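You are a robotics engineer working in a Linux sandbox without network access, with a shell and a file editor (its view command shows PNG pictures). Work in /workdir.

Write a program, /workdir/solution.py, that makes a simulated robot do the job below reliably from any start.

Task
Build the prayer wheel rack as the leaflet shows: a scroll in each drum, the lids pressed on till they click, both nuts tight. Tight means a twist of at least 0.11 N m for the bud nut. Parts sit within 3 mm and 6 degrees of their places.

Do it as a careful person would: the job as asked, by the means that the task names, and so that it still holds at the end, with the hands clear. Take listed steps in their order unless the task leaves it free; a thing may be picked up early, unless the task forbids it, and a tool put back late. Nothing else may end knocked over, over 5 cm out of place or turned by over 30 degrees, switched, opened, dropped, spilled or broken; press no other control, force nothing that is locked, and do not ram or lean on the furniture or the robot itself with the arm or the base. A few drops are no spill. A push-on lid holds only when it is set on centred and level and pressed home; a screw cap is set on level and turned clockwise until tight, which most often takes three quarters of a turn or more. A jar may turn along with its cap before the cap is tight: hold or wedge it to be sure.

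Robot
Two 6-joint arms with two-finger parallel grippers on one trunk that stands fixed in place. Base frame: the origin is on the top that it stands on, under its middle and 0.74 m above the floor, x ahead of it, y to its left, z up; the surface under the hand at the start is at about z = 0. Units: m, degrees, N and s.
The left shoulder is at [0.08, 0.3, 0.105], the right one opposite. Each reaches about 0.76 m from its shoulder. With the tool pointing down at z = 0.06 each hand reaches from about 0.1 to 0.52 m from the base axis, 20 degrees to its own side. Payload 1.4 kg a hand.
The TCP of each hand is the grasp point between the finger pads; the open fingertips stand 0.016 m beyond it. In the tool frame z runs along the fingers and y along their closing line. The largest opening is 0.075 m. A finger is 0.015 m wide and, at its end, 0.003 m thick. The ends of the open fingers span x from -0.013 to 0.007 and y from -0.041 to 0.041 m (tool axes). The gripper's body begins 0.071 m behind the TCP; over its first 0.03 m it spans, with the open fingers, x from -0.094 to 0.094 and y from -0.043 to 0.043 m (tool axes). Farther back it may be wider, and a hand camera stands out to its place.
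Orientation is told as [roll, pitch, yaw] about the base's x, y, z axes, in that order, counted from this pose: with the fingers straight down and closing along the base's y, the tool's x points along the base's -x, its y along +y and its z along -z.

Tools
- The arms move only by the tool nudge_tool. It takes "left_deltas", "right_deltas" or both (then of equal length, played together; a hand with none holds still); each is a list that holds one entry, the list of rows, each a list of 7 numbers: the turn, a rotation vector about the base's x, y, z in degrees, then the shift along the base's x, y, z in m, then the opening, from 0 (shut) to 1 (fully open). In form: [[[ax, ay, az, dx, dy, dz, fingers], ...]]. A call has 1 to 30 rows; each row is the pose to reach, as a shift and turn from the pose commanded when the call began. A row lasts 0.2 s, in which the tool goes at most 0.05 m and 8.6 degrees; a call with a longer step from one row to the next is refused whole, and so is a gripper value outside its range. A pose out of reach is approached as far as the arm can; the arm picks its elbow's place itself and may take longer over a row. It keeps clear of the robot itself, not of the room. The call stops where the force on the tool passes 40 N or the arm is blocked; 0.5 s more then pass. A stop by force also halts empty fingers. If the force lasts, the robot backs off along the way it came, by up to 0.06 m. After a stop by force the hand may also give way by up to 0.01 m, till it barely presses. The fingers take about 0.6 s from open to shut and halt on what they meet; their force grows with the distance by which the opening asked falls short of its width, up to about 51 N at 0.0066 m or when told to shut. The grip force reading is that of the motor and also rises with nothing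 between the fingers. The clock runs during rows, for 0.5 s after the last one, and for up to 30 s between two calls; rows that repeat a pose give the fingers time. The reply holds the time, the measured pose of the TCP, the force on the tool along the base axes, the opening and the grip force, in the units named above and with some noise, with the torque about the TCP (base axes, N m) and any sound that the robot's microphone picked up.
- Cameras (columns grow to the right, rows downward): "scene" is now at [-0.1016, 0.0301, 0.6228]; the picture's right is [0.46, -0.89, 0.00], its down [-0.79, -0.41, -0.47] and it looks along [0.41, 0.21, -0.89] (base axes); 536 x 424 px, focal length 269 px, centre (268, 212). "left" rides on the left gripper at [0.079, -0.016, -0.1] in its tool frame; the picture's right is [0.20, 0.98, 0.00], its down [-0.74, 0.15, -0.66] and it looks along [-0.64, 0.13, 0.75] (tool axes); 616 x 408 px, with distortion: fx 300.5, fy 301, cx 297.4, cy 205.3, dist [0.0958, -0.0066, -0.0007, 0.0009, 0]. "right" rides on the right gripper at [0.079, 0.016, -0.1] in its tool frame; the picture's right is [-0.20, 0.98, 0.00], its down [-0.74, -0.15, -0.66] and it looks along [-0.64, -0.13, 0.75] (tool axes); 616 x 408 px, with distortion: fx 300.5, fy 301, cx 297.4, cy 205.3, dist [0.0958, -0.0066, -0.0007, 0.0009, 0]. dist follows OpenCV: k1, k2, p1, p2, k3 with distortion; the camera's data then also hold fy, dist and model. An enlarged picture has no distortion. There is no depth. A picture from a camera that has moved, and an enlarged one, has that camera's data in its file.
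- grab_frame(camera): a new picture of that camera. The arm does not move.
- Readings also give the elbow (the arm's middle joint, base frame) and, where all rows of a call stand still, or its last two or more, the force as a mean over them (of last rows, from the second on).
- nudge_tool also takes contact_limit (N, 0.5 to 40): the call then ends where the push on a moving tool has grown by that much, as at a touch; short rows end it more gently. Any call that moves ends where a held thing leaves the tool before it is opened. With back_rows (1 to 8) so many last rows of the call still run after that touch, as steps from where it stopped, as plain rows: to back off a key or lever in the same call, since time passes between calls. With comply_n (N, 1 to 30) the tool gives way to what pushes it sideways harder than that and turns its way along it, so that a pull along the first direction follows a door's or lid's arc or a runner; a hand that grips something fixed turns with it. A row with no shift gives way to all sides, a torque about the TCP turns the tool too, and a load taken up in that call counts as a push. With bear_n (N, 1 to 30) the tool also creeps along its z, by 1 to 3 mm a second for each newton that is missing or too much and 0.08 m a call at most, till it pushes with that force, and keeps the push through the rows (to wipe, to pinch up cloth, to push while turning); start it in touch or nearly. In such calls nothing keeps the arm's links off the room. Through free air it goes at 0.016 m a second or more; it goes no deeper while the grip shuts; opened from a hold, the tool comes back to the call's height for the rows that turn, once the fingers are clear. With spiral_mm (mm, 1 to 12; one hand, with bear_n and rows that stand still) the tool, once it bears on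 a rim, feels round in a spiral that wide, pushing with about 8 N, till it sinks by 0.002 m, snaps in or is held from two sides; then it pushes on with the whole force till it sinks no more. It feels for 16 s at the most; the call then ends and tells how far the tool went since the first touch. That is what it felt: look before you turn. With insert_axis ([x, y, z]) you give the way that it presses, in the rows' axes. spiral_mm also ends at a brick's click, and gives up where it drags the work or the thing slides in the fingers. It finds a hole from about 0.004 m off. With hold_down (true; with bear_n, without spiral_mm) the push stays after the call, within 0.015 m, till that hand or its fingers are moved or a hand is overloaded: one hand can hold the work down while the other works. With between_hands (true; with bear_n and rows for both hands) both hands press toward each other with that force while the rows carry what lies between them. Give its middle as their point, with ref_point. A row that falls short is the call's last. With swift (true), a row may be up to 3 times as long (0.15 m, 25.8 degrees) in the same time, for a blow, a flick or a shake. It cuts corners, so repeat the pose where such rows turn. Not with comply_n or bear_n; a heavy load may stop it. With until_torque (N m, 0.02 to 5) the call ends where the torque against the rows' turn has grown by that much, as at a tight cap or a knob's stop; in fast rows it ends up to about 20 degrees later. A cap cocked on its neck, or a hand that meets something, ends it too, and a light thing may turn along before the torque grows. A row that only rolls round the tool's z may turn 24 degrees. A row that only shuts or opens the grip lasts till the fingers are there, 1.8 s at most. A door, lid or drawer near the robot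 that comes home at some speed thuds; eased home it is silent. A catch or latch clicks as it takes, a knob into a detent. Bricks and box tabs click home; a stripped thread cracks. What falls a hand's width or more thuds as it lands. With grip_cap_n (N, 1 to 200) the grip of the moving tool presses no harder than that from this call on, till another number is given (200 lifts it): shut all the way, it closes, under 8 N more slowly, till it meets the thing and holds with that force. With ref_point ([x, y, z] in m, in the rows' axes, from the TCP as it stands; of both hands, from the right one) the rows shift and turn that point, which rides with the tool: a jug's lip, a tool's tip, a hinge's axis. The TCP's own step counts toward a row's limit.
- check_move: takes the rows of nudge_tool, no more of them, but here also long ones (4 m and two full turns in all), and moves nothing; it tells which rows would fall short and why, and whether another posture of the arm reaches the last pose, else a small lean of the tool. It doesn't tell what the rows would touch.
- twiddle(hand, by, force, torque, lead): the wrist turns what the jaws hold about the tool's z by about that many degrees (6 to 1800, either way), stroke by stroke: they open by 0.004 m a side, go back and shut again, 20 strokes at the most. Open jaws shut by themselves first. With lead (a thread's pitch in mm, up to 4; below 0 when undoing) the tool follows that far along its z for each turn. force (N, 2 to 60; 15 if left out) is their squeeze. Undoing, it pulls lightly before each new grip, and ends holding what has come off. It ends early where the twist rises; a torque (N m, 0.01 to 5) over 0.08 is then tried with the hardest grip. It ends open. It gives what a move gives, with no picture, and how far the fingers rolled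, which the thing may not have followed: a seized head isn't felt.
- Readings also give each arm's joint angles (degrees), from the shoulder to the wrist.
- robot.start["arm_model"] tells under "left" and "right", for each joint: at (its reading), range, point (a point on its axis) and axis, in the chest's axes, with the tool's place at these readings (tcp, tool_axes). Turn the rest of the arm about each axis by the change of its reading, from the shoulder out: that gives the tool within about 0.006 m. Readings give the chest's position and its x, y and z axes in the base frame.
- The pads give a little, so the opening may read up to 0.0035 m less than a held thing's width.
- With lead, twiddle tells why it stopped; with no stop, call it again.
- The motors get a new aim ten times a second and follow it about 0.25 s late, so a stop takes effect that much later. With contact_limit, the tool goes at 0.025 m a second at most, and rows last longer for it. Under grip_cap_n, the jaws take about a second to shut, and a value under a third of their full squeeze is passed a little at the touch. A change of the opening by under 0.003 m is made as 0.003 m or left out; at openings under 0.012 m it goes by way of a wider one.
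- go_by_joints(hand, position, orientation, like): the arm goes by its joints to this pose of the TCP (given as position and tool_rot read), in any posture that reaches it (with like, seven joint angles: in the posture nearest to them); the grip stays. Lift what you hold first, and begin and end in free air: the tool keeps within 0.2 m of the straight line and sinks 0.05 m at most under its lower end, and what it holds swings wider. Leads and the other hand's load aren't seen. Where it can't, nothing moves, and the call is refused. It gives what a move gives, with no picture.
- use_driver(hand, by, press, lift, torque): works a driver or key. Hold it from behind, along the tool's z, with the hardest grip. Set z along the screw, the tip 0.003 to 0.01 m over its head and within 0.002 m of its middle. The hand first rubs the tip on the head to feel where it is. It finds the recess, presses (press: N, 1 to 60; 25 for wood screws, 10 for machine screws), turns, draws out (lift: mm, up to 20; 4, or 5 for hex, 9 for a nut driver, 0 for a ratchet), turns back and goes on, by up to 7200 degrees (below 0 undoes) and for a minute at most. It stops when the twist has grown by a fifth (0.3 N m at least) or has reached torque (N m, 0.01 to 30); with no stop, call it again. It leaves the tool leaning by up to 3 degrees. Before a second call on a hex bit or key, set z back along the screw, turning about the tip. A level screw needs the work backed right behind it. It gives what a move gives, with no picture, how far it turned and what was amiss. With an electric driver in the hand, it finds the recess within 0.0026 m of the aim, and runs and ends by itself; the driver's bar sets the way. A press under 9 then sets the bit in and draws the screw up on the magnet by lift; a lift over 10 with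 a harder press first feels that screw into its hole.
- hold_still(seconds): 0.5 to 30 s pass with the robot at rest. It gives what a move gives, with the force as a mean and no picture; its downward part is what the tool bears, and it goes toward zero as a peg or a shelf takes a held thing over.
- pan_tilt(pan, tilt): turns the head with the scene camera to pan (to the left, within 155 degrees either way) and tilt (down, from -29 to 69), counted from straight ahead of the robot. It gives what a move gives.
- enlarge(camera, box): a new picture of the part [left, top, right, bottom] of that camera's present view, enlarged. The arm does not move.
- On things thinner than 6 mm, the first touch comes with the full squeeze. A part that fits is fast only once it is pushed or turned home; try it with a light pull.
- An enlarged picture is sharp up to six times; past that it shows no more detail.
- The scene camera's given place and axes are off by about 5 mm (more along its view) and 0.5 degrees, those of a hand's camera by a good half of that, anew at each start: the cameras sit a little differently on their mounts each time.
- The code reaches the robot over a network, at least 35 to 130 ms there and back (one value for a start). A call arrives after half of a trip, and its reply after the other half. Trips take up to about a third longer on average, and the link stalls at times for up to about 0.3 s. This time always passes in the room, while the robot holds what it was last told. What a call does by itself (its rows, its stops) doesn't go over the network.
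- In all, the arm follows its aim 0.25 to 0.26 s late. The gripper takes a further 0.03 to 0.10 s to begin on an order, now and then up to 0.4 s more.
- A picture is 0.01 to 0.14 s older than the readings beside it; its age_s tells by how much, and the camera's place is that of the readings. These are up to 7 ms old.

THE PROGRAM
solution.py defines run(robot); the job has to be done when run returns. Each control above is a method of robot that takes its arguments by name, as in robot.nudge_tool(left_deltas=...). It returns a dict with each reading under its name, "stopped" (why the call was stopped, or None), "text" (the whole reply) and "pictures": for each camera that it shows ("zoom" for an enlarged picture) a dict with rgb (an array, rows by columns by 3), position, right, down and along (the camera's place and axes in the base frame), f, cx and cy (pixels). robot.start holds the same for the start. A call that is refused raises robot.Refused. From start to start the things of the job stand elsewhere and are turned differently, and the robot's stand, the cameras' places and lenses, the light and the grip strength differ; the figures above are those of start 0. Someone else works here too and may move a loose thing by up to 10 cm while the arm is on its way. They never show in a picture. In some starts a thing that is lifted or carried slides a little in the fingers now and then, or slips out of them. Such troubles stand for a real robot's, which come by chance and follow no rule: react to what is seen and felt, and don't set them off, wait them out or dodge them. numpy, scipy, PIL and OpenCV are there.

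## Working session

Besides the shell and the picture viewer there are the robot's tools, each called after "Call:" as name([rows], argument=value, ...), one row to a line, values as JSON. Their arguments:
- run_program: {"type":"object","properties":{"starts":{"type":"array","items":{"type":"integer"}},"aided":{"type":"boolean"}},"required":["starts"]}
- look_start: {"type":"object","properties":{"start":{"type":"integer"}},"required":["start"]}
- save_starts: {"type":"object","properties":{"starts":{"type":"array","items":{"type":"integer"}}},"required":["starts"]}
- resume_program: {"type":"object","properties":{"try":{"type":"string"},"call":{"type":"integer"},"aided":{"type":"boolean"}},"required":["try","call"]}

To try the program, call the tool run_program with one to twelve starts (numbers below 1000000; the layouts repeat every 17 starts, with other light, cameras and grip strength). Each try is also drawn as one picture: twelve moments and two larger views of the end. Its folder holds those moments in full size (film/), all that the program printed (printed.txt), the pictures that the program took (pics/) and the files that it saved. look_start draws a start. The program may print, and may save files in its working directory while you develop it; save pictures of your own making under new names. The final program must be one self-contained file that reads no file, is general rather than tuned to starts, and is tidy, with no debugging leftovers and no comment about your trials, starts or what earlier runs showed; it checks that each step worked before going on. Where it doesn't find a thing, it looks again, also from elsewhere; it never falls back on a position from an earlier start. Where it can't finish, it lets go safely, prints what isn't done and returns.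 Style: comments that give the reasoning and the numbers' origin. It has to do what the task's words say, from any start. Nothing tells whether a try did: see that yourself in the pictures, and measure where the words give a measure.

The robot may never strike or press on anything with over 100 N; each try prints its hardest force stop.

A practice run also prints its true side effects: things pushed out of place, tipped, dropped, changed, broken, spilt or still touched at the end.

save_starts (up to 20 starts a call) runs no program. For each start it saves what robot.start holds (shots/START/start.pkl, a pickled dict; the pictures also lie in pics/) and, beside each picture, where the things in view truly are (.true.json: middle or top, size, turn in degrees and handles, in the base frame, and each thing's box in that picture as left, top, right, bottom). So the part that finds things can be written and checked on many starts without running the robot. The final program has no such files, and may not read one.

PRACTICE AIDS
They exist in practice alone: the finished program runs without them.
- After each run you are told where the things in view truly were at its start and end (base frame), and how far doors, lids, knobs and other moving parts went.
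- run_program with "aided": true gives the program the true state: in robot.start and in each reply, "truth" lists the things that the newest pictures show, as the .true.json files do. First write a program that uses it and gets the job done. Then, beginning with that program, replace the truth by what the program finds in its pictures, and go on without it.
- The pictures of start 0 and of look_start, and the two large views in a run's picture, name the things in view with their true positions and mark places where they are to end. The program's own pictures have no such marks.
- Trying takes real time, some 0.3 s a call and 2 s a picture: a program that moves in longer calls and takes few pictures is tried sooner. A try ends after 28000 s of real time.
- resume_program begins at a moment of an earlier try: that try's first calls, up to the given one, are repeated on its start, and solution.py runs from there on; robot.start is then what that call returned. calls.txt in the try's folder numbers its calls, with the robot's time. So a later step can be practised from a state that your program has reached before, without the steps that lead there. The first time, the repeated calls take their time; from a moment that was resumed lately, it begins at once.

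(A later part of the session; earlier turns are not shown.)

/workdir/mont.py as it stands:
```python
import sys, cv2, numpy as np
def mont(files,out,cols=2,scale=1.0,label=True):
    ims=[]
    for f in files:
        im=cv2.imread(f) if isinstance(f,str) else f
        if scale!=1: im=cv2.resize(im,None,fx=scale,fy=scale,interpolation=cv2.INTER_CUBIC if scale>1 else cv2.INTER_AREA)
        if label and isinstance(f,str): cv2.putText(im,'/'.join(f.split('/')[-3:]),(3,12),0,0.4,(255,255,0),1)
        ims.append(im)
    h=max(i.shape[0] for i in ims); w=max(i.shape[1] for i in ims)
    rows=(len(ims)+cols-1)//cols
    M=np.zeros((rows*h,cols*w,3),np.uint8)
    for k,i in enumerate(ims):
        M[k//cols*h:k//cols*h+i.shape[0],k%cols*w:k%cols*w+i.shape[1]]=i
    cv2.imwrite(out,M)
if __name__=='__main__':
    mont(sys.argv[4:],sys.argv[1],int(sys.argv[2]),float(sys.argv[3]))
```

View /tmp/m.png

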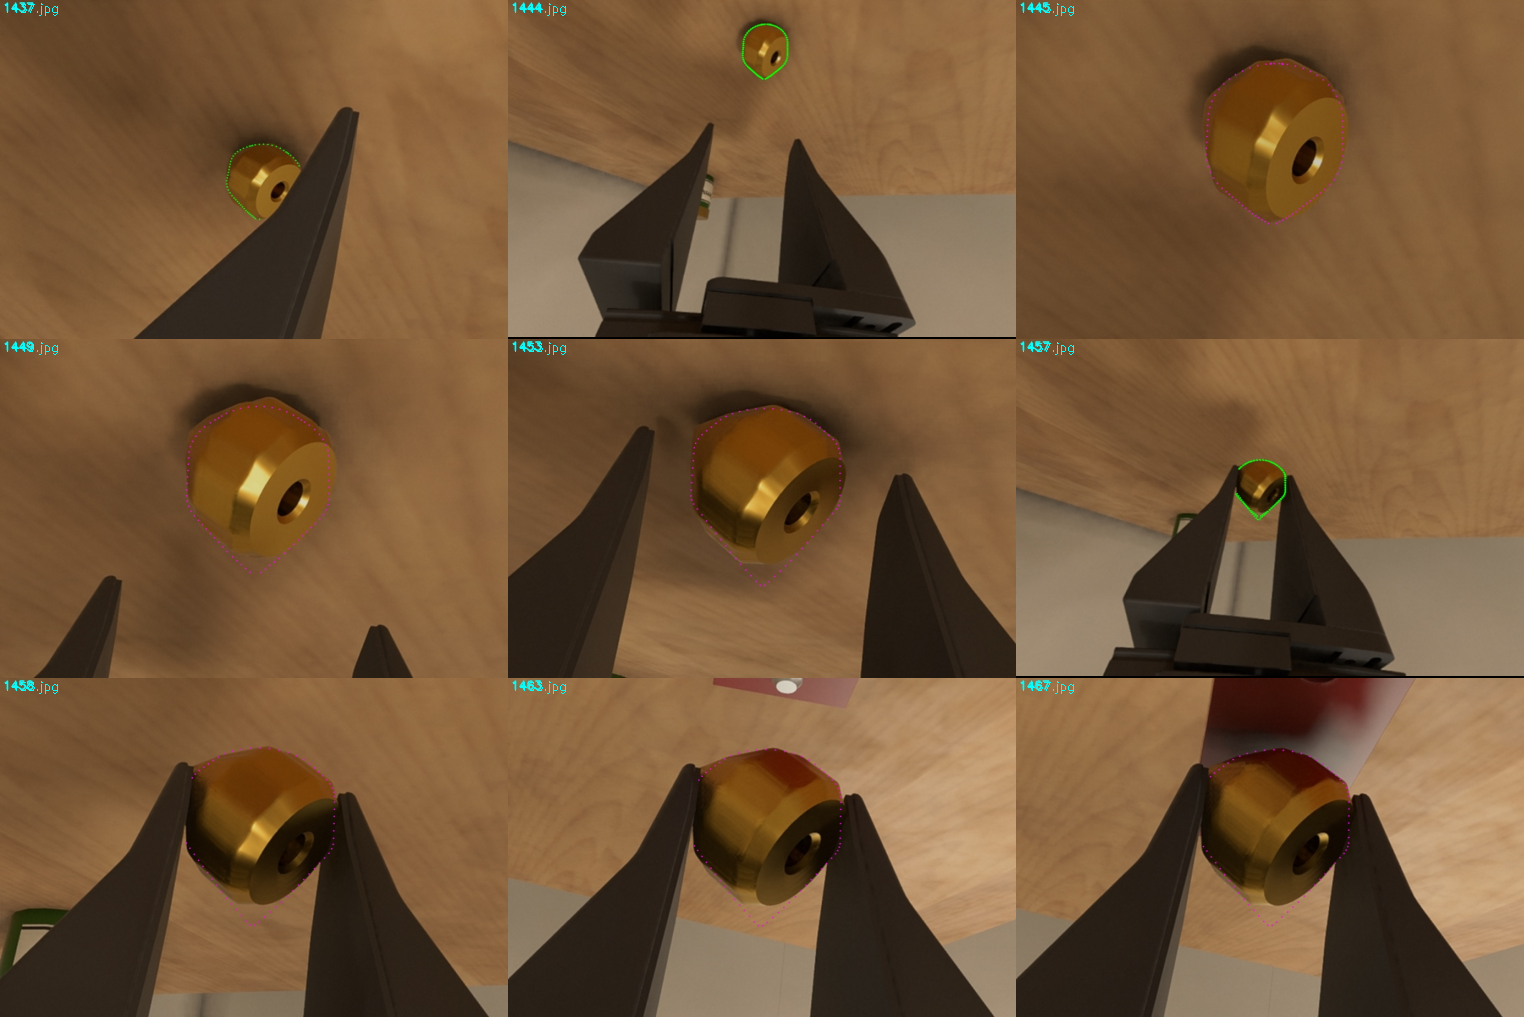

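```bash
cd /workdir; for d in runs/0*; do [ -f $d/log.txt ] || continue; n=$(grep -c " held " $d/log.txt); k=$(grep -c "TEXT.*left the tool" $d/log.txt); f=$(grep -c "fingers read" $d/log.txt); [ $n -gt 0 ] && echo -n "$(basename $d):$n/$k/$f  "; done; echo; cat dev/slides.py; grep -h "left the tool" runs/*/log.txt | grep TEXT | sed 's/  */ /g' | cut -c1-200
```

```text
014_start1:2/0/0  015_start1:5/0/0  016_start1:10/0/0  018_start1:6/0/0  019_start1:2/0/0  020_start1:2/0/0  022_start105:14/0/0  022_start106:4/0/0  022_start107:2/0/0  022_start108:17/0/0  022_start111:6/0/0  022_start112:18/0/0  022_start114:1/0/0  022_start115:13/0/0  025_start121:15/0/0  025_start123:6/0/0  025_start124:2/0/0  025_start127:9/2/0  025_start128:17/0/0  025_start131:24/2/0  
import glob,re,sys,numpy as np
for f in sorted(glob.glob(f'/workdir/runs/{sys.argv[1]}*/log.txt')):
    held=None; out=[]
    for l in open(f):
        w=l.split()
        if len(w)<4: continue
        if w[2]=='grip': held=w[3]
        if w[2] in('lowered','SEATED') or (w[2]=='CHECKPOINT' and w[3] in('lowered','bush','drum','scroll','lid','rail','nut') ): held=held if w[2]=='CHECKPOINT' and w[3]!='lowered' and 0 else None
        if held and w[2]=='fit' and w[3]==held and w[5]=='OK':
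            d=np.array(re.search(r' d \[(.*?)\]',l)[1].split(),float)
            if np.linalg.norm(d[3:])>2.5 or np.linalg.norm(d[:3])>3.5: out.append(f'{w[0]} {held} {d}')
    print(f.split('/')[-2],*out,sep='\n   ') if out else None
 189 152.5 TEXT nudge_tool right joints allow a turn about the tool's z of: [130.0, -100.0] | heard: thud | stopped in row 6 (right hand): the held thing left the tool; the commanded pose is now the m
 680 637.3 TEXT nudge_tool right joints allow a turn about the tool's z of: [130.0, -130.0] | heard: thud | stopped in row 13 (right hand): the held thing left the tool; the commanded pose is now the 
 782 568.6 TEXT nudge_tool left joints allow a turn about the tool's z of: [120.0, -120.0] | stopped in row 6 (left hand): the held thing left the tool; the commanded pose is now the measured one
2128 1442.2 TEXT nudge_tool left joints allow a turn about the tool's z of: [130.0, -120.0] | heard: thud | stopped in row 7 (left hand): the held thing left the tool; the commanded pose is now the me
```

```bash
cd /workdir; sed -n '778,786p' runs/025_start131/calls.txt | cut -c1-400; sed -n '2118,2130p' runs/025_start131/calls.txt | cut -c1-200;  sed -n '180,191p' runs/025_start127/calls.txt | cut -c1-200; ./lg 025_start127 170 215 | head -50
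```

```text
778 563.9 s grab_frame
779 564.0 s enlarge
780 565.9 s nudge_tool
781 566.0 s check_move
782 568.6 s nudge_tool
783 569.9 s nudge_tool
784 570.0 s check_move
785 572.4 s nudge_tool
786 573.1 s go_by_joints
2118 1434.1 s nudge_tool
2119 1434.2 s check_move
2120 1436.0 s nudge_tool
2121 1436.0 s grab_frame
2122 1436.6 s enlarge
2123 1436.8 s check_move
2124 1439.0 s nudge_tool
2125 1439.7 s go_by_joints
2126 1440.0 s check_move
2127 1440.1 s check_move
2128 1442.2 s nudge_tool
2129 1443.0 s nudge_tool
2130 1443.7 s go_by_joints
180 143.8 s grab_frame
181 144.0 s enlarge
182 146.3 s nudge_tool
183 146.5 s check_move
184 148.9 s nudge_tool
185 149.1 s grab_frame
186 149.3 s enlarge
187 149.9 s check_move
188 150.1 s check_move
189 152.5 s nudge_tool
190 153.4 s nudge_tool
191 154.2 s go_by_joints
 171 139.5 follow right miss [0.26 -0.09 -0.12 0.04 0.13 0.11] mm [1.17 2.11 1.26] way [1. 1. 1. -1. 0. 0.] 
 172 139.5 fit bush right OK share 0.77 n 81 maha 0.2 d [-0.05 -0.15 0.05 0.57 0.34 -0.04] sd [0.9331 0.3487 0.6352] f 300 swell -0.16
 173 139.5 fit bush right OK share 0.83 n 81 maha 0.3 d [-0.08 0.09 -0.01 -0.27 0.03 0.22] sd [0.5016 0.1893 0.3375] f 926 swell 0.04
 173 139.5 align bush 0 off 0.52 [-0.09 0.09 -0.37 -0.67 -1.77 -0.9 ]
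 175 141.4 follow right miss [-0.13 -0.29 0.47 -0.25 -0. 0.22] mm [-1.46 -0.87 -0.06] way [-1. 1. 1. -1. -1. 0.] 
 176 141.4 fit bush right OK share 0.79 n 81 maha 5.9 d [-0.32 -0.11 -0.31 0.14 -3.21 0.83] sd [0.7534 0.2823 0.3987] f 300 swell -0.17
 177 141.4 fit bush right OK share 0.85 n 81 maha 0.4 d [-0.06 0.07 -0. -0.39 0.16 0.17] sd [0.4791 0.1787 0.2505] f 922 swell 0.07
 177 141.4 align bush 0 off 1.24 [-0.11 -0.05 -0.36 1.23 -2.1 1.07]
 179 143.6 follow right miss [0.15 0.2 0.04 0.04 -0.11 0.13] mm [-0.46 0.94 -1.81] way [-1. 1. 1. -1. -1. 1.] 
 180 143.6 fit bush right OK share 0.80 n 81 maha 0.3 d [-0.05 0.09 -0. -0.17 0.04 -0.41] sd [0.6008 0.2277 0.3213] f 300 swell -0.22
 181 143.6 fit bush right OK share 0.84 n 81 maha 0.1 d [0. 0.04 -0. 0.03 -0.06 -0.03] sd [0.4316 0.1607 0.2277] f 904 swell -0.04
 181 143.6 align bush 1 off 0.84 [0.07 -0.2 -0.22 0.39 -0.95 1.37]
 182 146.3 grip bush 0.0179
 184 148.9 follow right miss [-0.1 -0.06 -0.25 0.31 -0. 0.1 ] mm [-0.27 -0.83 1.46] way [0. -1. -1. 1. 0. 0.] 
 185 148.9 fit bush right OK share 0.70 n 49 maha 0.7 d [0.37 0.27 -0.01 0.64 0.14 0.48] sd [1.01 0.24 0.5 ] f 300 swell -0.12
 186 148.9 fit bush right OK share 0.80 n 48 maha 0.3 d [0.3 -0. 0. 0.14 -0.05 -0.1 ] sd [0.7089 0.1513 0.3389] f 909 swell -0.00
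 186 148.9 held bush [0.54 0.07 -0. 1.31 0.08 1.78]
 186 148.9 put_on bush 76 facing 23 drop 0.004 cost 1.45
 191 154.2 TEXT go_by_joints 
 191 154.2 regained right [0. 0. 0. 0. 0.1 0. ]
 194 158.6 follow right miss [-0.2 -0.92 -0.62 0.63 -0.1 0.2 ] mm [-2.47 1.81 5.85] way [-1. -1. 1. 1. 1. 1.] 
 205 164.2 CHECKPOINT bush real 225
 205 164.2 PLAN bush [0.4865 -0.4106 -0. ] 76 right grasp 5 facing -12 lean 0 cost 2.05 take 0.23 give 1.80 None None
 208 169.6 follow right miss [0.47 -0.44 0.58 -0.47 -0.08 -0.17] mm [0.46 3.47 0.62] way [1. 1. -1. -1. 1. 1.] 
 209 169.6 fit bush right OK share 0.83 n 81 maha 0.2 d [-0.09 0.11 0.05 0.4 0.62 -0.52] sd [1.05 0.42 1.45] f 300 swell -0.13
 210 169.6 fit bush right OK share 0.86 n 81 maha 0.1 d [-0.03 0.02 0. -0.2 0.07 0.24] sd [0.4445 0.1813 0.6018] f 1037 swell 0.02
 212 171.9 follow right miss [-0.05 0.16 -0.52 0.18 -0.02 0.18] mm [1.54 -1.06 1.31] way [-1. 1. 1. -1. 0. 0.] 
 213 171.9 fit bush right OK share 0.81 n 81 maha 3.4 d [0.05 -0.03 -0.19 -0.81 -2.59 -0.33] sd [0.7984 0.3218 0.7623] f 300 swell -0.14
 214 171.9 fit bush right OK share 0.84 n 81 maha 0.3 d [-0.02 -0.06 -0.02 -0.06 0.04 -0.04] sd [0.4282 0.1732 0.4052] f 935 swell 0.03
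 214 171.9 align bush 0 off 0.81 [0.2 0.11 -0.33 -2.45 -1.56 -1.64]
```

```bash
cd /workdir; grep -E " thing | PLAN" runs/025_start123/log.txt | sed 's/  */ /g' | cut -c1-150; W=210 ./fl 025_start123 236 345 SHORT | cut -c1-230
```

```text
 66 70.2 thing stand [ 0.3608 -0.2076 0. ] 132.6 NoneType
 66 70.2 thing rail [ 0.3079 -0.2779 0. ] 135.8 NoneType
 66 70.2 thing scroll [0.073 0.0703 0. ] -0.0 NoneType
 66 70.2 thing drum [ 0.159 -0.0168 -0. ] -0.0 NoneType
 66 70.2 thing drum [ 0.0115 -0.1757 0. ] 0.0 NoneType
 66 70.2 thing lid [ 0.076 -0.0597 -0. ] 0.0 NoneType
 66 70.2 thing scroll [ 0.4787 -0.1759 0. ] -0.0 NoneType
 66 70.2 thing lid [ 0.6563 -0.2294 -0. ] -0.0 NoneType
 66 70.2 thing drum [ 0.7494 -0.3822 0. ] -0.0 NoneType
 66 70.2 thing nut [ 0.2416 -0.0376 0. ] 0.0 NoneType
 66 70.2 thing lid [ 0.5679 -0.5032 -0. ] 0.0 NoneType
 66 70.2 thing bush [ 0.3853 -0.113 -0. ] -0.0 NoneType
 66 70.2 thing nut [ 0.6534 -0.54 0. ] 0.0 NoneType
 66 70.2 thing bush [ 0.5145 -0.4046 -0. ] 0.0 NoneType
 66 70.2 thing bush [ 0.2043 -0.2751 -0. ] 0.0 NoneType
 66 70.2 thing scroll [ 0.2988 -0.3922 0. ] -0.0 NoneType
 66 70.2 PLAN bush [ 0.3853 -0.113 -0. ] 0 right grasp 5 facing 48 lean 0 cost 1.24 take 0.27 give 0.75 None None
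 104 102.5 PLAN bush [ 0.5158 -0.4027 -0. ] -76 right grasp 6 facing -12 lean 0 cost 1.28 take 0.24 give 0.77 None None
 146 135.9 PLAN bush [ 0.2049 -0.2744 -0. ] 76 right grasp 5 facing 60 lean 0 cost 2.13 take 0.47 give 0.88 None None
 192 169.9 PLAN drum [ 0.159 -0.016 -0. ] 76 right grasp 5 facing 72 lean 0 cost 1.02 take 0.01 give 0.51 None None
 238 213.5 PLAN drum [ 0.0121 -0.1752 0. ] 0 left grasp 6 facing -60 lean 0 cost 3.99 take 0.55 give 0.23 [0.15 0. ] None
 263 249.3 PLAN drum [ 0.012 -0.1752 0. ] 0 left grasp 3 facing 156 lean 0 cost 5.21 take 1.61 give 0.23 [0.24 0.06] None
 280 263.2 PLAN drum [ 0.012 -0.1753 0. ] 0 left grasp 6 facing -36 lean 0 cost 5.59 take 2.15 give 0.23 [0.33 0.03] None
 290 275.5 PLAN drum [ 0.7505 -0.3798 0. ] -76 right grasp 11 facing -6 lean 0 cost 5.92 take 5.55 give 0.25 None None
 372 352.4 PLAN drum [0.1793 0.2424 0. ] -76 right grasp 6 facing 12 lean 0 cost 0.93 take 0.56 give 0.37 None None
 430 401.7 PLAN drum [ 0.0124 -0.1749 0. ] 0 left grasp 6 facing -60 lean 0 cost 3.99 take 0.55 give 0.23 [0.33 0.03] None
 238 213.5 follow right miss [-0.1 -0.14 -0.02 -0.23 0. 0.1 ] mm [1.03 -0.02 0.82] way [0. 1. -1. 1. 0. 0.] 
 238 213.5 PLAN drum [0.0121 -0.1752 0. ] 0 left grasp 6 facing -60 lean 0 cost 3.99 take 0.55 give 0.23 [0.15 0. ] None
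 238 213.5 travel right try 0 rows 20 room 0.048 [0.04 0.08] [-60. -16.38 99.02 75.37 -0. 0. ]
 241 221.8 follow right miss [0.2 -0.02 -0.62 0.23 -0.1 -0.3 ] mm [0.94 -0.13 2.93] way [-1. -1. 1. -1. 1. 1.] 
 241 221.8 travel left try 1 rows 47 room 0.011 [0.07 0.02] [-100.56 30.12 70.61 51.39 18.97 40.37]
 242 221.8 SHORT left 30 [-93.12 26.89 63.32 71.83 28.01 52.85] left hand would fall short: row 27, 28, 29, 30 (row 27: the arm would meet the other arm; short by 0.012 m and 2.0 degrees; another posture of the
 242 221.8 travel left try 2 rows 47 room 0.011 [0.07 0.02] [-100.56 30.12 70.61 51.39 18.97 40.37]
 243 221.8 SHORT left 30 [-93.12 26.89 63.32 71.83 28.01 52.85] left hand would fall short: row 27, 28, 29, 30 (row 27: the arm would meet the other arm; short by 0.012 m and 2.0 degrees; another posture of the
 243 221.8 travel left try 3 rows 47 room 0.011 [0.07 0.02] [-100.56 30.12 70.61 51.39 18.97 40.37]
 244 221.8 SHORT left 30 [-93.12 26.89 63.32 71.83 28.01 52.85] left hand would fall short: row 27, 28, 29, 30 (row 27: the arm would meet the other arm; short by 0.012 m and 2.0 degrees; another posture of the
 244 221.8 travel left try 3 rows 72 room 0.013 [0.07 0.02] [-100.56 30.12 70.61 51.39 18.97 40.37]
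 245 221.8 SHORT left 30 [-89.1 30.97 62.72 76.4 17.25 53.89] left hand would fall short: row 27, 28, 29, 30 (row 27: the arm would meet the other arm; short by 0.014 m and 1.0 degrees; another posture of the a
 245 221.8 travel left try 3 rows 80 room 0.006 [0.07 0.02] [-100.56 30.12 70.61 51.39 18.97 40.37]
 249 231.6 SHORT left 29 [-88.17 15.06 61.44 59.94 7.67 80.06] left hand would fall short: row 15, 16, 17, 18 (row 15: the arm would meet the other arm; short by 0.007 m and 1.0 degrees; another posture of the 
 250 235.2 follow left miss [17.16 -17.02 -8.21 9.91 -11.27 36.63] mm [95.69 22.48 178.18] way [1. 1. 1. -1. 1. -1.] CUT
 250 235.2 SETBACK the left arm fell short 
 250 235.2 travel left try 0 rows 35 room 0.034 [0.04 0.07] [60. -16.38 99.02 75.37 0. -0. ]
 255 244.6 follow left miss [-0.8 -0.32 0.38 -0.87 0.9 0.8 ] mm [2.1 1.16 0.04] way [1. -1. 1. -1. 1. 1.] 
 263 249.3 PLAN drum [0.012 -0.1752 0. ] 0 left grasp 3 facing 156 lean 0 cost 5.21 take 1.61 give 0.23 [0.24 0.06] None
 263 249.3 travel left try 1 rows 62 room 0.023 [0.07 0.02] [-101.23 43.37 47.59 80.79 0.51 -98.95]
 264 249.3 SHORT left 30 [-103.86 -33.96 104.57 80. 7.17 -22.38] left hand would fall short: row 18 (row 18: joint 4 at its end (1 is at the shoulder); short by 0.019 m and 301.0 degrees; another posture of the
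 264 249.3 travel left try 2 rows 62 room 0.023 [0.07 0.02] [-101.23 43.37 47.59 80.79 0.51 -98.95]
 265 249.3 SHORT left 30 [-103.86 -33.96 104.57 80. 7.17 -22.38] left hand would fall short: row 18 (row 18: joint 4 at its end (1 is at the shoulder); short by 0.019 m and 301.0 degrees; another posture of the
 265 249.3 travel left try 2 rows 91 room 0.007 [0.07 0.02] [-101.23 43.37 47.59 80.79 0.51 -98.95]
 266 249.3 SHORT left 30 [-96.95 -22.77 115.01 73.99 8.54 -26.08] left hand would fall short: row 16, 19, 20, 21, 22, 23, 24, 25, 26, 27, 28, 29, 30 (row 16: joint 4 at its end (1 is at the shoulder); short by 
 266 249.3 travel left try 3 rows 62 room 0.023 [0.07 0.02] [-101.23 43.37 47.59 80.79 0.51 -98.95]
 267 249.3 SHORT left 30 [-103.86 -33.96 104.57 80. 7.17 -22.38] left hand would fall short: row 18 (row 18: joint 4 at its end (1 is at the shoulder); short by 0.019 m and 301.0 degrees; another posture of the
 267 249.3 travel left try 3 rows 69 room 0.012 [0.07 0.02] [-101.23 43.37 47.59 80.79 0.51 -98.95]
 268 249.3 SHORT left 30 [-76.96 19.04 82.98 76. 24.29 -61.86] left hand would fall short: row 23, 29, 30 (row 23: joint 4 at its end (1 is at the shoulder); short by 0.013 m and 300.0 degrees; another posture 
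 268 249.3 travel left try 3 rows 54 room 0.003 [0.07 0.02] [-101.23 43.37 47.59 80.79 0.51 -98.95]
 269 249.3 SHORT left 30 [-72.7 4.43 97.25 80. 26.49 -59.06] left hand would fall short: row 20, 21, 22, 23, 24, 25, 26, 27, 28, 29, 30 (row 20: joint 4 at its end (1 is at the shoulder); short by 0.031 m and 2
 269 249.3 travel left try 4 rows 62 room 0.023 [0.07 0.02] [-101.23 43.37 47.59 80.79 0.51 -98.95]
 270 249.3 SHORT left 30 [-103.86 -33.96 104.57 80. 7.17 -22.38] left hand would fall short: row 18 (row 18: joint 4 at its end (1 is at the shoulder); short by 0.019 m and 301.0 degrees; another posture of the
 270 249.3 travel left try 4 rows 69 room 0.012 [0.07 0.02] [-101.23 43.37 47.59 80.79 0.51 -98.95]
 271 249.3 SHORT left 30 [-76.96 19.04 82.98 76. 24.29 -61.86] left hand would fall short: row 23, 29, 30 (row 23: joint 4 at its end (1 is at the shoulder); short by 0.013 m and 300.0 degrees; another posture 
 271 249.3 travel left try 4 rows 71 room 0.022 [0.07 0.02] [-101.23 43.37 47.59 80.79 0.51 -98.95]
 272 249.3 SHORT left 30 [-102.56 22.23 55.73 78.25 20.66 -40.8 ] left hand would fall short: row 24, 30 (row 24: joint 4 at its end (1 is at the shoulder); short by 0.033 m and 326.0 degrees; another posture o
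 272 249.3 SETBACK no clear way for the left arm 
 280 263.2 PLAN drum [0.012 -0.1753 0. ] 0 left grasp 6 facing -36 lean 0 cost 5.59 take 2.15 give 0.23 [0.33 0.03] None
 280 263.2 travel left try 3 rows 55 room 0.004 [0.07 0.01] [-102.19 38.76 55.56 68.26 27.27 66.82]
 281 263.2 SHORT left 30 [-101.22 27.89 54.12 72.16 27.9 66.26] left hand would fall short: row 28, 29, 30 (row 28: the arm would meet the other arm; short by 0.045 m and 4.0 degrees; another posture of the arm
 281 263.2 travel left try 4 rows 55 room 0.004 [0.07 0.01] [-102.19 38.76 55.56 68.26 27.27 66.82]
 282 263.2 SHORT left 30 [-101.22 27.89 54.12 72.16 27.9 66.26] left hand would fall short: row 28, 29, 30 (row 28: the arm would meet the other arm; short by 0.045 m and 4.0 degrees; another posture of the arm
 282 263.2 SETBACK no clear way for the left arm 
 290 275.5 PLAN drum [0.7505 -0.3798 0. ] -76 right grasp 11 facing -6 lean 0 cost 5.92 take 5.55 give 0.25 None None
 290 275.5 travel right try 0 rows 30 room 0.056 [0.08 0.06] [-6.66 63.38 33.35 24.14 0.97 0.44]
 293 284.1 follow right miss [0.16 -0.48 0.95 -1.44 -0.07 0.36] mm [2.09 1.17 3.04] way [1. 1. -1. -1. -1. -1.] 
 296 286.1 follow right miss [-0.03 -0.2 0.23 -1.33 -0.04 0.15] mm [3.43 -0.95 4.76] way [0. 1. -1. 1. 0. -1.] 
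 298 286.1 align drum 0 off 1.00 [0.35 1.2 0.01 -2.16 0.89 -3.48]
 300 289.2 follow right miss [-0.02 -0.08 1.25 -0.12 -0.1 0.19] mm [-3.23 -0.27 -7.99] way [0. 1. 1. -1. 0. -1.] 
 302 289.2 align drum 0 off 3.31 [0.08 -0.94 -0.06 1.68 0.37 6.36]
 304 292.3 follow right miss [-0.03 0.21 0.05 -0.24 -0.13 0.4 ] mm [0.22 -1.03 -2.11] way [1. 1. 1. -1. -1. -1.] 
 306 292.3 align drum 1 off 1.15 [0.43 -0.1 -0.09 -0.29 0.89 2.08]
 309 297.1 follow right miss [-0. -0.37 1.05 1.31 0.02 -0.02] mm [-6.11 0.7 -7.79] way [0. -1. -1. 1. 0. 0.] 
 311 297.1 held drum [0.25 -0.08 0. 0.17 0.04 4.16]
 311 297.1 put_on drum -76 facing 20 drop 0.0 cost 0.29
 311 297.1 travel right try 0 rows 18 room 0.023 [0.05 0.02] [2.67 -20.14 124.67 21.2 9.02 5.97]
 314 302.2 follow right miss [0.03 -0.36 -0.07 1.8 0.18 0.23] mm [-5.79 0.24 -2.6 ] way [1. -1. 1. -1. 1. 1.] 
 318 305.5 follow right miss [0.11 0.16 0.11 1.37 0.11 0.26] mm [-4.58 0.56 -5.69] way [1. 1. 1. -1. 1. 1.] 
 320 305.5 align stand 0 off 7.14 [0.26 -1.47 -0.4 6.14 -0.13 5.58]
 322 308.7 follow right miss [0.03 0.3 0.1 0.44 0.01 0.16] mm [-1.45 0.03 -3.76] way [1. 1. 1. -1. 1. 1.] 
 324 308.7 align stand 1 off 3.35 [0.18 -0.94 -0.21 2.56 -0.23 4.89]
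 326 311.9 follow right miss [-0.03 0.29 0.1 0.5 0.04 0.19] mm [-1.59 -0.26 -3.81] way [1. 1. 1. -1. 1. 1.] 
 328 311.9 align stand 2 off 2.74 [0.2 -0.83 -0.09 1.99 0.6 4.07]
 330 314.9 follow right miss [-0.15 0.19 -0.01 0.79 0.03 0.21] mm [-2.11 -1.08 -3.32] way [1. 1. 1. -1. 1. 1.] 
 332 314.9 align stand 3 off 3.54 [0.2 -0.91 0.05 2.48 1.58 3.7 ]
 334 318.1 follow right miss [-0.1 0.21 0.1 0.35 0.05 0.11] mm [-1.16 -0.65 -2.92] way [1. 1. 1. -1. 1. 1.] 
 336 318.1 align stand 4 off 1.90 [0.16 -0.54 0.03 1.19 0.89 2.64]
 338 321.2 follow right miss [0.11 -0.1 0.24 0.13 0.09 0.15] mm [-1.4 0.75 -1.54] way [1. 1. 1. -1. 1. 1.] 
 340 321.2 align stand 5 off 2.39 [0.09 -0.19 -0.36 1.47 -1.5 1.54]
 342 324.4 follow right miss [0.23 -0.1 -0.14 0.46 -0.13 0.14] mm [-1.09 0.9 0.25] way [1. 1. 1. -1. 1. 1.] 
 342 324.4 SETBACK the right hand doesn't come to rest at the stand 
 344 326.0 follow right miss [-0.2 -0.28 -0.02 1.1 0.2 0. ] mm [-3.71 -0.82 -1.39] way [0. 1. -1. 1. 0. 0.] 
 345 326.8 TEXT go_by_joints 
 345 326.8 travel right try 0 rows 18 room 0.047 [0.04 0.08] [-60. -16.38 99.02 75.37 -0. 0. ]
```

View /workdir/runs/025_start123/film.png

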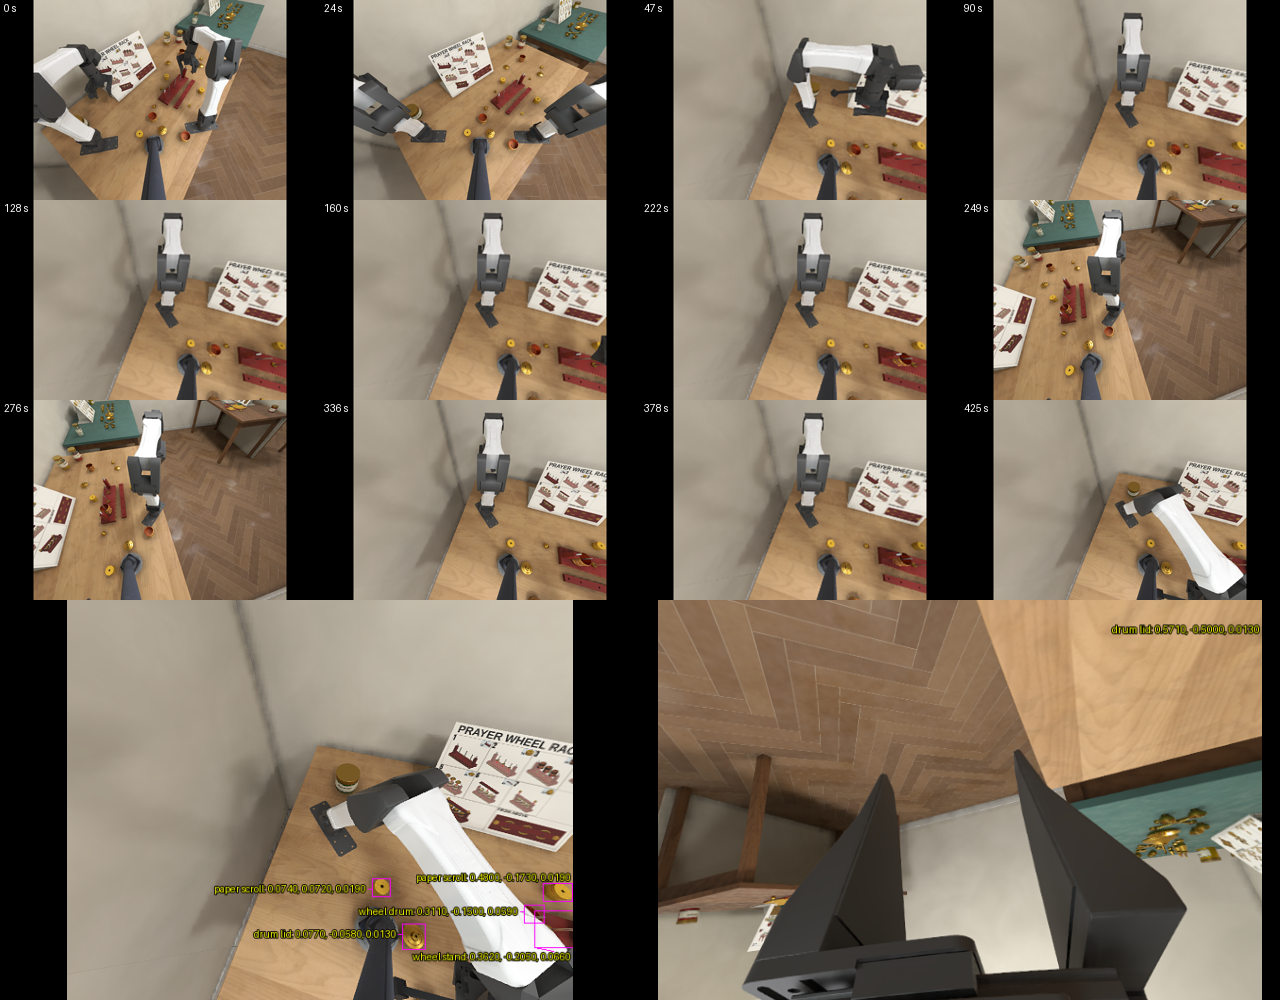

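```bash
cd /workdir; W=190 ./sg 025_start128 380 484 "align|held" | cut -c1-170 | head -48; echo; W=190 ./fl 025_start128 860 990 "ERR" | cut -c1-165 | grep -v "travel.*try [1-9]" | head -60
```

```text
 381 274.7 align stand 0 off 1.21 [-0.21 -0.08 0.43 0.44 -0.98 0.53]
 385 276.8 align stand 1 off 1.04 [-0.11 0.04 0.01 -0.36 -0.79 -1.11]
 385 276.8 ERR scroll view -3.6 lat 0.4 up -0.5 dist 144 | z 1.8 true [327. 154. 141.]
 389 278.9 threaded scroll 0 0 [0.02 0.46 0.23 -2.9 -1.09 -9.8 ]
 389 278.9 ERR scroll view -4.2 lat -0.3 up -1.0 dist 144 | z 1.8 true [325. 155. 125.]
 397 282.7 align stand 0 off 0.47 [0.14 -0.25 -0.17 -0.2 0.11 1.05]
 397 282.7 ERR scroll view -4.4 lat 0.3 up -0.0 dist 144 | z 2.6 true [329. 152. 138.]
 400 284.7 fit scroll left BAD share 0.31 n 82 maha 5.7 d [0.12 -0.21 0. -0.35 -0.11 -0.25] sd [0.2318 0.1115 0.1895] f 300 swell 0.52
 401 284.7 threaded scroll 2 0 [-2.01 10.87 0.34 2.22 -0.5 0.93]
 401 284.7 ERR scroll view -4.3 lat 0.5 up -0.2 dist 142 | z 2.3 true [332. 151. 135.]
 409 289.7 align stand 0 off 1.16 [-0.55 -0.26 -0.25 0.12 -0.97 0.12]
 413 292.9 align stand 1 off 1.54 [-0.38 -0.04 0. 1.19 -0.66 -0.44]
 417 295.0 align stand 2 off 0.49 [-0.4 0.04 -0.03 0.29 -0.13 0.63]
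 417 295.0 ERR scroll view -3.7 lat 0.5 up -0.4 dist 142 | z 1.0 true [325. 154. 140.]
 421 297.1 threaded scroll -2 0 [0.44 0.55 -0.11 -3.1 -1.12 -8.17]
 421 297.1 ERR scroll view -4.9 lat 0.5 up -0.4 dist 142 | z 1.5 true [325. 154. 127.]
 429 302.3 align stand 0 off 1.15 [0.12 0.03 -0.14 -0.18 0.9 -1.52]
 433 304.5 align stand 1 off 0.98 [-0.21 -0.31 -0.11 0.79 0.32 0.3 ]
 433 304.5 ERR scroll view -4.4 lat 0.5 up -0.3 dist 142 | z 1.3 true [328. 154. 140.]
 437 306.6 threaded scroll 0 2 [0.12 5.23 0.16 1.14 1.06 0.12]
 437 306.6 ERR scroll view -4.4 lat -0.1 up -0.8 dist 140 | z 0.7 true [331. 154. 136.]
 445 312.1 align stand 0 off 0.66 [0.2 0.1 0.38 -0.49 0.18 0.85]
 445 312.1 ERR scroll view -4.2 lat 0.3 up -0.3 dist 140 | z 0.8 true [327. 151. 140.]
 449 315.5 threaded scroll 0 -2 [0. -1.92 -0.39 5.43 -3.02 0.28]
 449 315.5 ERR scroll view -3.7 lat -0.4 up -0.9 dist 140 | z 0.0 true [330. 150. 137.]
 457 321.5 align stand 0 off 1.51 [0.07 -0.18 0.27 1.25 0.51 0.27]
 461 324.7 align stand 1 off 0.84 [0.09 -0.12 0.11 0.64 -0.3 0.78]
 461 324.7 ERR scroll view -3.6 lat 0.6 up -1.0 dist 140 | z -0.1 true [330. 151. 141.]
 465 327.9 threaded scroll 4 0 [-0.09 -1.13 -0.02 9.89 -0.92 0.36]
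 465 327.9 ERR scroll view -3.0 lat 0.3 up -0.6 dist 140 | z 0.1 true [334. 149. 137.]
 473 333.8 align stand 0 off 0.44 [0.16 -0.11 -0.08 -0.24 0.03 -0.99]
 473 333.8 ERR scroll view -3.7 lat 0.5 up -0.3 dist 140 | z 0.6 true [324. 155. 142.]
 477 337.0 threaded scroll -4 0 [-0.12 0.07 0.09 -3.52 -0.82 -9.12]
 477 337.0 ERR scroll view -4.3 lat 0.6 up -0.6 dist 140 | z 0.5 true [324. 155. 127.]
 481 340.0 SETBACK the scroll didn't go onto the tip 
 484 343.8 TEXT go_by_joints 

 860 618.1 TEXT nudge_tool left joints allow a turn about the tool's z of: [230.0, -10.0] | heard: snap
 860 618.1 press 14 [-0.4 0.6 14.9] True
 865 620.3 ERR lid view -0.2 lat 0.1 up -1.5 dist 145 | z -0.4 true [397. 177. 90.]
 867 622.5 follow left miss [0. 0.15 0.1 -0.35 -0.3 -0. ] mm [1. -0.96 -0.77] way [0. 1. -1. 1. 0. 0.] 
 867 622.5 PLAN rail [0.1198 0.0755 0. ] 0 left grasp 12 facing 180 lean 0 cost 1.14 take 0.21 give 0.35 None None
 867 622.5 travel left try 0 rows 27 room 0.033 [0.03 0.03] [-76.88 -7.73 121.45 55.82 -1.64 -12.32]
 868 622.5 travel left try 0 rows 28 room 0.033 [0.03 0.03] [-76.88 -7.73 121.45 55.82 -1.64 -12.32]
 869 622.5 travel left try 0 rows 27 room 0.033 [0.03 0.03] [-76.88 -7.73 121.45 55.82 -1.64 -12.32]
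 882 622.5 SETBACK no clear way for the left arm 
 884 626.9 follow left miss [0. 0.08 -0.25 0.07 -0. -0. ] mm [0.6301 -0.0924 0.7731] way [0. 1. -1. 1. 0. 0.] 
 885 627.7 TEXT go_by_joints 
 885 627.7 travel left try 0 rows 18 room 0.042 [0.04 0.08] [60. -16.38 99.02 75.37 0. -0. ]
 888 631.2 follow left miss [-0.1 -0.12 -0.12 -0.07 -0.2 0.6 ] mm [1.43 -0.4 1.07] way [1. -1. 1. -1. 1. -1.] 
 932 643.5 PLAN rail [0.1198 0.0755 0. ] 0 right grasp 21 facing 0 lean 0 cost 1.93 take 0.21 give 0.36 None None
 932 643.5 travel right try 0 rows 33 room 0.041 [0.07 0.04] [82.49 -2.57 123.09 13.54 6.62 5.01]
 935 653.7 follow right miss [0.01 0.07 -0.29 0.16 -0.32 -0.11] mm [0.85 0.76 1.06] way [1. 1. 1. -1. 1. 1.] 
 938 655.8 follow right miss [0.23 -0.03 -0.12 0.11 -0.32 -0.23] mm [-0.7437 0.3471 0.5906] way [1. 1. 1. -1. 1. -1.] 
 939 655.8 align rail 0 off 0.19 [0.24 -0.4 0.18 0.33 0.01 -0.11]
 941 657.6 follow right miss [-0.09 -0.11 -0.12 0.19 0.02 -0.11] mm [0.47 0.13 1. ] way [0. 1. 1. -1. -1. 1.] 
 942 657.6 align rail 0 off 0.59 [0.05 -0.48 0.22 0.4 0.17 -0.99]
 945 660.6 follow right miss [-0.01 -0.1 0.09 0.2 -0.19 0.21] mm [0.64 -1.12 -0.48] way [0. -1. -1. 1. 0. 0.] 
 946 660.6 held rail [-0.82 0.02 0.42 -0.18 -0.45 -0.98]
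 946 660.6 put_on rail 0 facing 0 drop 0.0 cost 1.19
 946 660.6 travel right try 0 rows 15 room 0.018 [0.02 0.03] [69.33 38.89 43.02 63.89 -29.87 -48.01]
 949 665.3 follow right miss [-0.03 0.41 -0.02 0.01 1.47 0.21] mm [-3.08 2.46 -4.62] way [-1. 1. -1. 1. 1. -1.] 
 952 667.4 follow right miss [0.05 0.41 -0.11 0.01 0.55 0.17] mm [-1.44 1.58 -3.4 ] way [-1. -1. 1. -1. -1. -1.] 
 953 667.4 align stand 0 off 4.32 [0.22 0.33 -0.63 3.06 -1.25 4.85]
 955 669.5 follow right miss [-0.21 -0.39 0.3 0.11 -0.18 -0.06] mm [1.53 -2.61 1.55] way [-1. -1. 1. -1. -1. -1.] 
 956 669.5 align stand 1 off 3.78 [0.27 0.28 0.31 -2.39 2.28 -1.17]
 958 671.5 follow right miss [-0.11 -0.02 -0.3 0.22 -0.16 -0.01] mm [1.27 -0.84 1.7 ] way [-1. -1. 1. -1. -1. -1.] 
 959 671.5 align stand 2 off 2.37 [0.01 0.17 0.26 -1.64 1.14 -1.57]
 961 673.4 follow right miss [-0.15 0. 0.38 -0.32 0.01 -0.02] mm [1.34 -0.37 -1.73] way [-1. -1. 1. -1. -1. -1.] 
 962 673.4 align stand 3 off 1.58 [0.02 -0.06 0.14 -1.16 0.56 1.72]
 962 673.4 ERR rail view 2.9 lat 1.1 up -1.3 dist 139 | z -2.1 true [323. 153. 144.]
 964 675.4 follow right miss [0.24 -0.14 -0.96 0.44 -0.14 -0.41] mm [-1.4 1.79 6.46] way [1. -1. 1. -1. 0. 0.] 
 965 675.4 ERR rail view 1.9 lat 1.1 up -1.8 dist 139 | z -2.3 true [324. 154. 139.]
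 967 676.9 follow right miss [-0.07 -0.47 0.9 -0.68 0.34 -0.03] mm [-0.3223 0.0562 -0.2567] way [0. 1. -1. 1. 1. 1.] 
 970 678.9 follow right miss [0.23 0.33 -0.14 0.21 0.11 -0.21] mm [-2.25 1.24 -2.49] way [1. -1. 1. -1. 1. 1.] 
 971 678.9 align stand 0 off 3.08 [0.33 -0.33 -0.11 2.43 -0.84 3.22]
 973 680.9 follow right miss [0.14 0.17 0.24 -0.08 0.11 -0.03] mm [-1.44 0.68 -2.88] way [1. -1. 1. -1. 1. 1.] 
 974 680.9 align stand 1 off 2.79 [0.35 -0.23 -0.18 2.09 -0.8 3.46]
 976 682.8 follow right miss [0.23 -0.23 0.59 -0.42 0.06 -0. ] mm [-2.08 0.89 -0.86] way [1. -1. 1. -1. 1. 1.] 
 977 682.8 align stand 2 off 2.66 [-0.01 -0.11 -0.25 2.09 -0.96 1.04]
 979 684.8 follow right miss [0.02 -0.1 0.69 -0.24 0.11 0.18] mm [-0.71 -0.7 -2.91] way [-1. -1. 1. -1. 1. 1.] 
 980 684.8 align stand 3 off 2.71 [0.24 -0.15 -0.29 2.2 -0.52 2.11]
 982 686.7 follow right miss [0.13 -0.2 0.79 -0.34 0.08 0.03] mm [-1.57 -0.2 -2.51] way [-1. -1. 1. -1. 1. 1.] 
 983 686.7 align stand 4 off 2.79 [0.38 -0.21 -0.28 2.21 0.29 3.12]
 985 688.7 follow right miss [0.09 -0.12 0.19 0.33 0.09 0.06] mm [-1.65 -1.2 -0.8 ] way [-1. -1. 1. -1. 1. 1.] 
 986 688.7 align stand 5 off 2.35 [0.27 -0.21 -0.19 1.92 0.75 0.25]
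 988 690.7 follow right miss [0.13 -0.05 0.11 0.26 0.11 0.01] mm [-1.84 -0.47 -0.82] way [-1. -1. 1. -1. 1. 1.] 
 988 690.7 SETBACK the right hand doesn't come to rest at the stand 
 990 691.9 follow right miss [-0.01 -0.06 0.47 -0.23 0.2 -0.08] mm [-0.47 0.25 -1.92] way [0. 1. -1. 1. 0. 0.] 
```

```bash
cd /workdir; ./lg 025_start127 338 352 | cut -c1-140 | head -24; ./lg 025_start127 505 521 | cut -c1-140; cd runs; python ../mont.py /tmp/m.png 3 0.55 025_start127/fits/0{344,348,351,516,520}.jpg 025_start128/fits/0384.jpg 2>&1 | tail -1; ls 025_start127/fits/*.jpg | awk -F/ '{print $NF}' | awk -F. '$1>=338 && $1<=540' | tr '\n' ' '
```

```text
 340 297.1 follow right miss [-0.71 -0.54 1.18 0.05 0.11 -0.07] mm [-6.42 -5.71 -2.77] way [-1. 1. 1. 1. 1. 1.] 
 341 297.1 fit drum right OK share 0.70 n 135 maha 11.8 d [-0.92 0.22 0.28 3.12 -0.64 8.34] sd [0.4732 0.3238 0.1375] f 300 swell -0.87
 341 297.1 fit drum right OK share 0.71 n 135 maha 0.4 d [-0.04 0.09 0.01 -0.1 -0.02 0.01] sd [0.345 0.2394 0.1028] f 300 swell -0.86
 343 299.3 follow right miss [-0.09 -0.34 1.8 -1.35 0.03 0.16] mm [-1.18 -0.6 -5.45] way [1. 1. 1. -1. -1. 1.] 
 344 299.3 fit drum right OK share 0.44 n 137 maha 4.0 d [-0.48 0.15 0.06 -0.35 -1.08 0.98] sd [0.4412 0.35 0.0888] f 300 swell -0.13
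 344 299.3 fit drum right OK share 0.44 n 137 maha 3.8 d [-0.48 0.13 0.12 -0.36 -1.05 0.98] sd [0.4911 0.3854 0.0884] f 300 swell -0.16
 344 299.3 fit drum right OK share 0.45 n 139 maha 3.8 d [-0.48 0.12 2.29 -0.33 -1.05 0.98] sd [0.4849 0.402 0.0867] f 300 swell -0.16
 345 299.3 fit drum right BAD share 0.40 n 139 maha 0.4 d [-0.04 0.04 0.01 -0.18 0.09 -0.04] sd [0.236 0.1937 0.0586] f 551 swell -0.01
 345 299.3 align drum 0 off 1.24 [-0.35 -0.02 0.02 0.91 -0.1 6.05]
 347 302.5 follow right miss [0.01 -0.39 -0.13 -0.3 -0.11 0.17] mm [0.88 -0.91 6.6 ] way [1. -1. 1. -1. -1. 1.] 
 348 302.5 fit drum right OK share 0.63 n 138 maha 3.4 d [-0.29 -0.08 0.17 1.14 0.61 1.78] sd [0.3925 0.3006 0.0665] f 300 swell -0.29
 348 302.5 fit drum right OK share 0.63 n 138 maha 0.1 d [-0.04 0.03 0.01 -0.05 0.02 0. ] sd [0.3136 0.2398 0.0584] f 300 swell -0.30
 348 302.5 align drum 1 off 1.14 [0.3 0.52 0.19 0.12 1.99 -5.02]
 350 305.0 follow right miss [-0.14 0. 0.14 -0.2 -0.03 -0.03] mm [-0.73 -1.6 -0.49] way [1. 1. -1. 1. 0. 0.] 
 351 305.0 fit drum right BAD share 0.42 n 130 maha 6.3 d [-0.01 -0.08 -0.12 -0.82 -2.31 0.53] sd [0.3484 0.2762 0.0882] f 300 swell -0.09
 351 305.0 fit drum right OK share 0.47 n 130 maha 2.0 d [0.12 0.06 -0.02 2.36 -4.3 -0.82] sd [0.3235 0.2496 0.0907] f 300 swell 0.03
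 351 305.0 fit drum right OK share 0.43 n 130 maha 0.7 d [0.18 0.16 -1.28 3.45 -5.12 -1.4 ] sd [0.3502 0.2634 0.0959] f 300 swell -0.06
 351 305.0 SETBACK the drum isn't seen where it was 
 507 456.5 follow right miss [0.02 0.69 -1.17 0.67 0.09 -0.1 ] mm [1.09 0.02 -1.4 ] way [1. 1. -1. -1. -1. -1.] 
 508 456.5 fit drum right OK share 0.71 n 119 maha 0.5 d [-0.11 -0.06 -0.1 -1.32 -0.83 0.61] sd [0.3126 0.4526 0.1279] f 300 swell -0.85
 508 456.5 fit drum right OK share 0.71 n 119 maha 0.0 d [-0.01 -0.01 -0. 0. -0. 0. ] sd [0.2326 0.3327 0.0972] f 300 swell -0.85
 510 458.5 follow right miss [-0.26 0.39 -0.76 0.72 -0.09 -0.01] mm [-2.12 -2.78 -1.25] way [-1. 1. -1. 1. 0. 0.] 
 511 458.5 fit drum right OK share 0.53 n 137 maha 6.0 d [-0.19 -0.09 -0.37 -1.01 -4.14 1.13] sd [0.3235 0.4351 0.0882] f 300 swell -0.33
 511 458.5 fit drum right OK share 0.55 n 140 maha 4.0 d [-0.11 -0.13 -0.1 1. -8.39 0.87] sd [0.2934 0.4656 0.0885] f 300 swell -0.24
 511 458.5 fit drum right OK share 0.56 n 140 maha 0.4 d [-0.1 -0.12 1.35 1.12 -8.64 0.86] sd [0.2859 0.4676 0.0907] f 300 swell -0.23
 512 458.5 fit drum right OK share 0.53 n 139 maha 0.8 d [-0.07 0.07 -0.04 -0.12 -0.05 -0.01] sd [0.1563 0.2386 0.0526] f 549 swell -0.39
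 512 458.5 align drum 0 off 0.58 [-0.38 -0.33 -0.05 0.9 -0.94 2.28]
 514 461.5 follow right miss [0.03 -1.38 2.77 -1.65 0.03 0.01] mm [-0.0294 0.4835 0.8166] way [0. 1. -1. 1. 0. 0.] 
 515 461.5 fit drum right OK share 0.42 n 132 maha 0.7 d [-0.06 -0.21 0. 0.33 -0.47 1.11] sd [0.2717 0.3501 0.093 ] f 300 swell 0.03
 515 461.5 fit drum right OK share 0.43 n 132 maha 1.2 d [0.08 0.07 -0.05 2.19 -3.36 -0.3 ] sd [0.2646 0.35 0.0988] f 300 swell -0.03
 515 461.5 fit drum right OK share 0.43 n 132 maha 0.3 d [0.12 0.12 -2.63 2.21 -3.45 -0.34] sd [0.2769 0.3387 0.1013] f 300 swell -0.02
 516 461.5 fit drum right OK share 0.42 n 132 maha 0.7 d [0.06 -0.04 0.03 0.11 0.01 0.04] sd [0.1396 0.1792 0.0586] f 619 swell -0.04
 516 461.5 align drum 0 off 0.48 [0.16 0.06 -0.02 0.38 -0.93 -0.27]
 517 464.4 grip drum 0.0508
 519 466.8 follow right miss [-0.07 2.92 -0.61 2.03 -0.07 0.22] mm [-4.35 1.04 -36.88] way [0. 1. -1. 1. -1. 1.] 
 520 466.8 fit drum right BAD share 0.35 n 118 maha 4.3 d [-0.6 0.13 0.03 0.95 -0.3 -2.1 ] sd [0.4874 0.2068 0.2032] f 300 swell -0.10
 520 466.8 fit drum right BAD share 0.39 n 119 maha 3.5 d [-1.56 0.77 0.02 1.65 -1.66 -2.54] sd [0.5355 0.1739 0.1848] f 300 swell -0.05
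 520 466.8 fit drum right OK share 0.50 n 120 maha 8.3 d [-4.09 2.56 0.04 2.67 -4.03 -3.48] sd [0.4866 0.138 0.1384] f 300 swell -0.06
 520 466.8 SETBACK the drum isn't seen in the fingers 
0341.jpg 0344.jpg 0345.jpg 0348.jpg 0351.jpg 0359.jpg 0363.jpg 0371.jpg 0374.jpg 0375.jpg 0378.jpg 0389.jpg 0393.jpg 0398.jpg 0401.jpg 0402.jpg 0405.jpg 0413.jpg 0417.jpg 0425.jpg 0428.jpg 0439.jpg 0444.jpg 0449.jpg 0452.jpg 0453.jpg 0456.jpg 0457.jpg 0460.jpg 0468.jpg 0472.jpg 0480.jpg 0483.jpg 0484.jpg 0487.jpg 0488.jpg 0499.jpg 0503.jpg 0508.jpg 0511.jpg 0512.jpg 0515.jpg 0516.jpg 0520.jpg 0528.jpg 0531.jpg 0539.jpg 
```

```bash
cd /workdir/runs; python ../mont.py /tmp/m.png 3 0.6 025_start127/fits/0{341,345,351,516,520}.jpg 025_start128/fits/0384.jpg; ls 025_start128/fits/038*.jpg
```

```text
025_start128/fits/0380.jpg
025_start128/fits/0381.jpg
025_start128/fits/0384.jpg
025_start128/fits/0385.jpg
025_start128/fits/0388.jpg
025_start128/fits/0389.jpg
```

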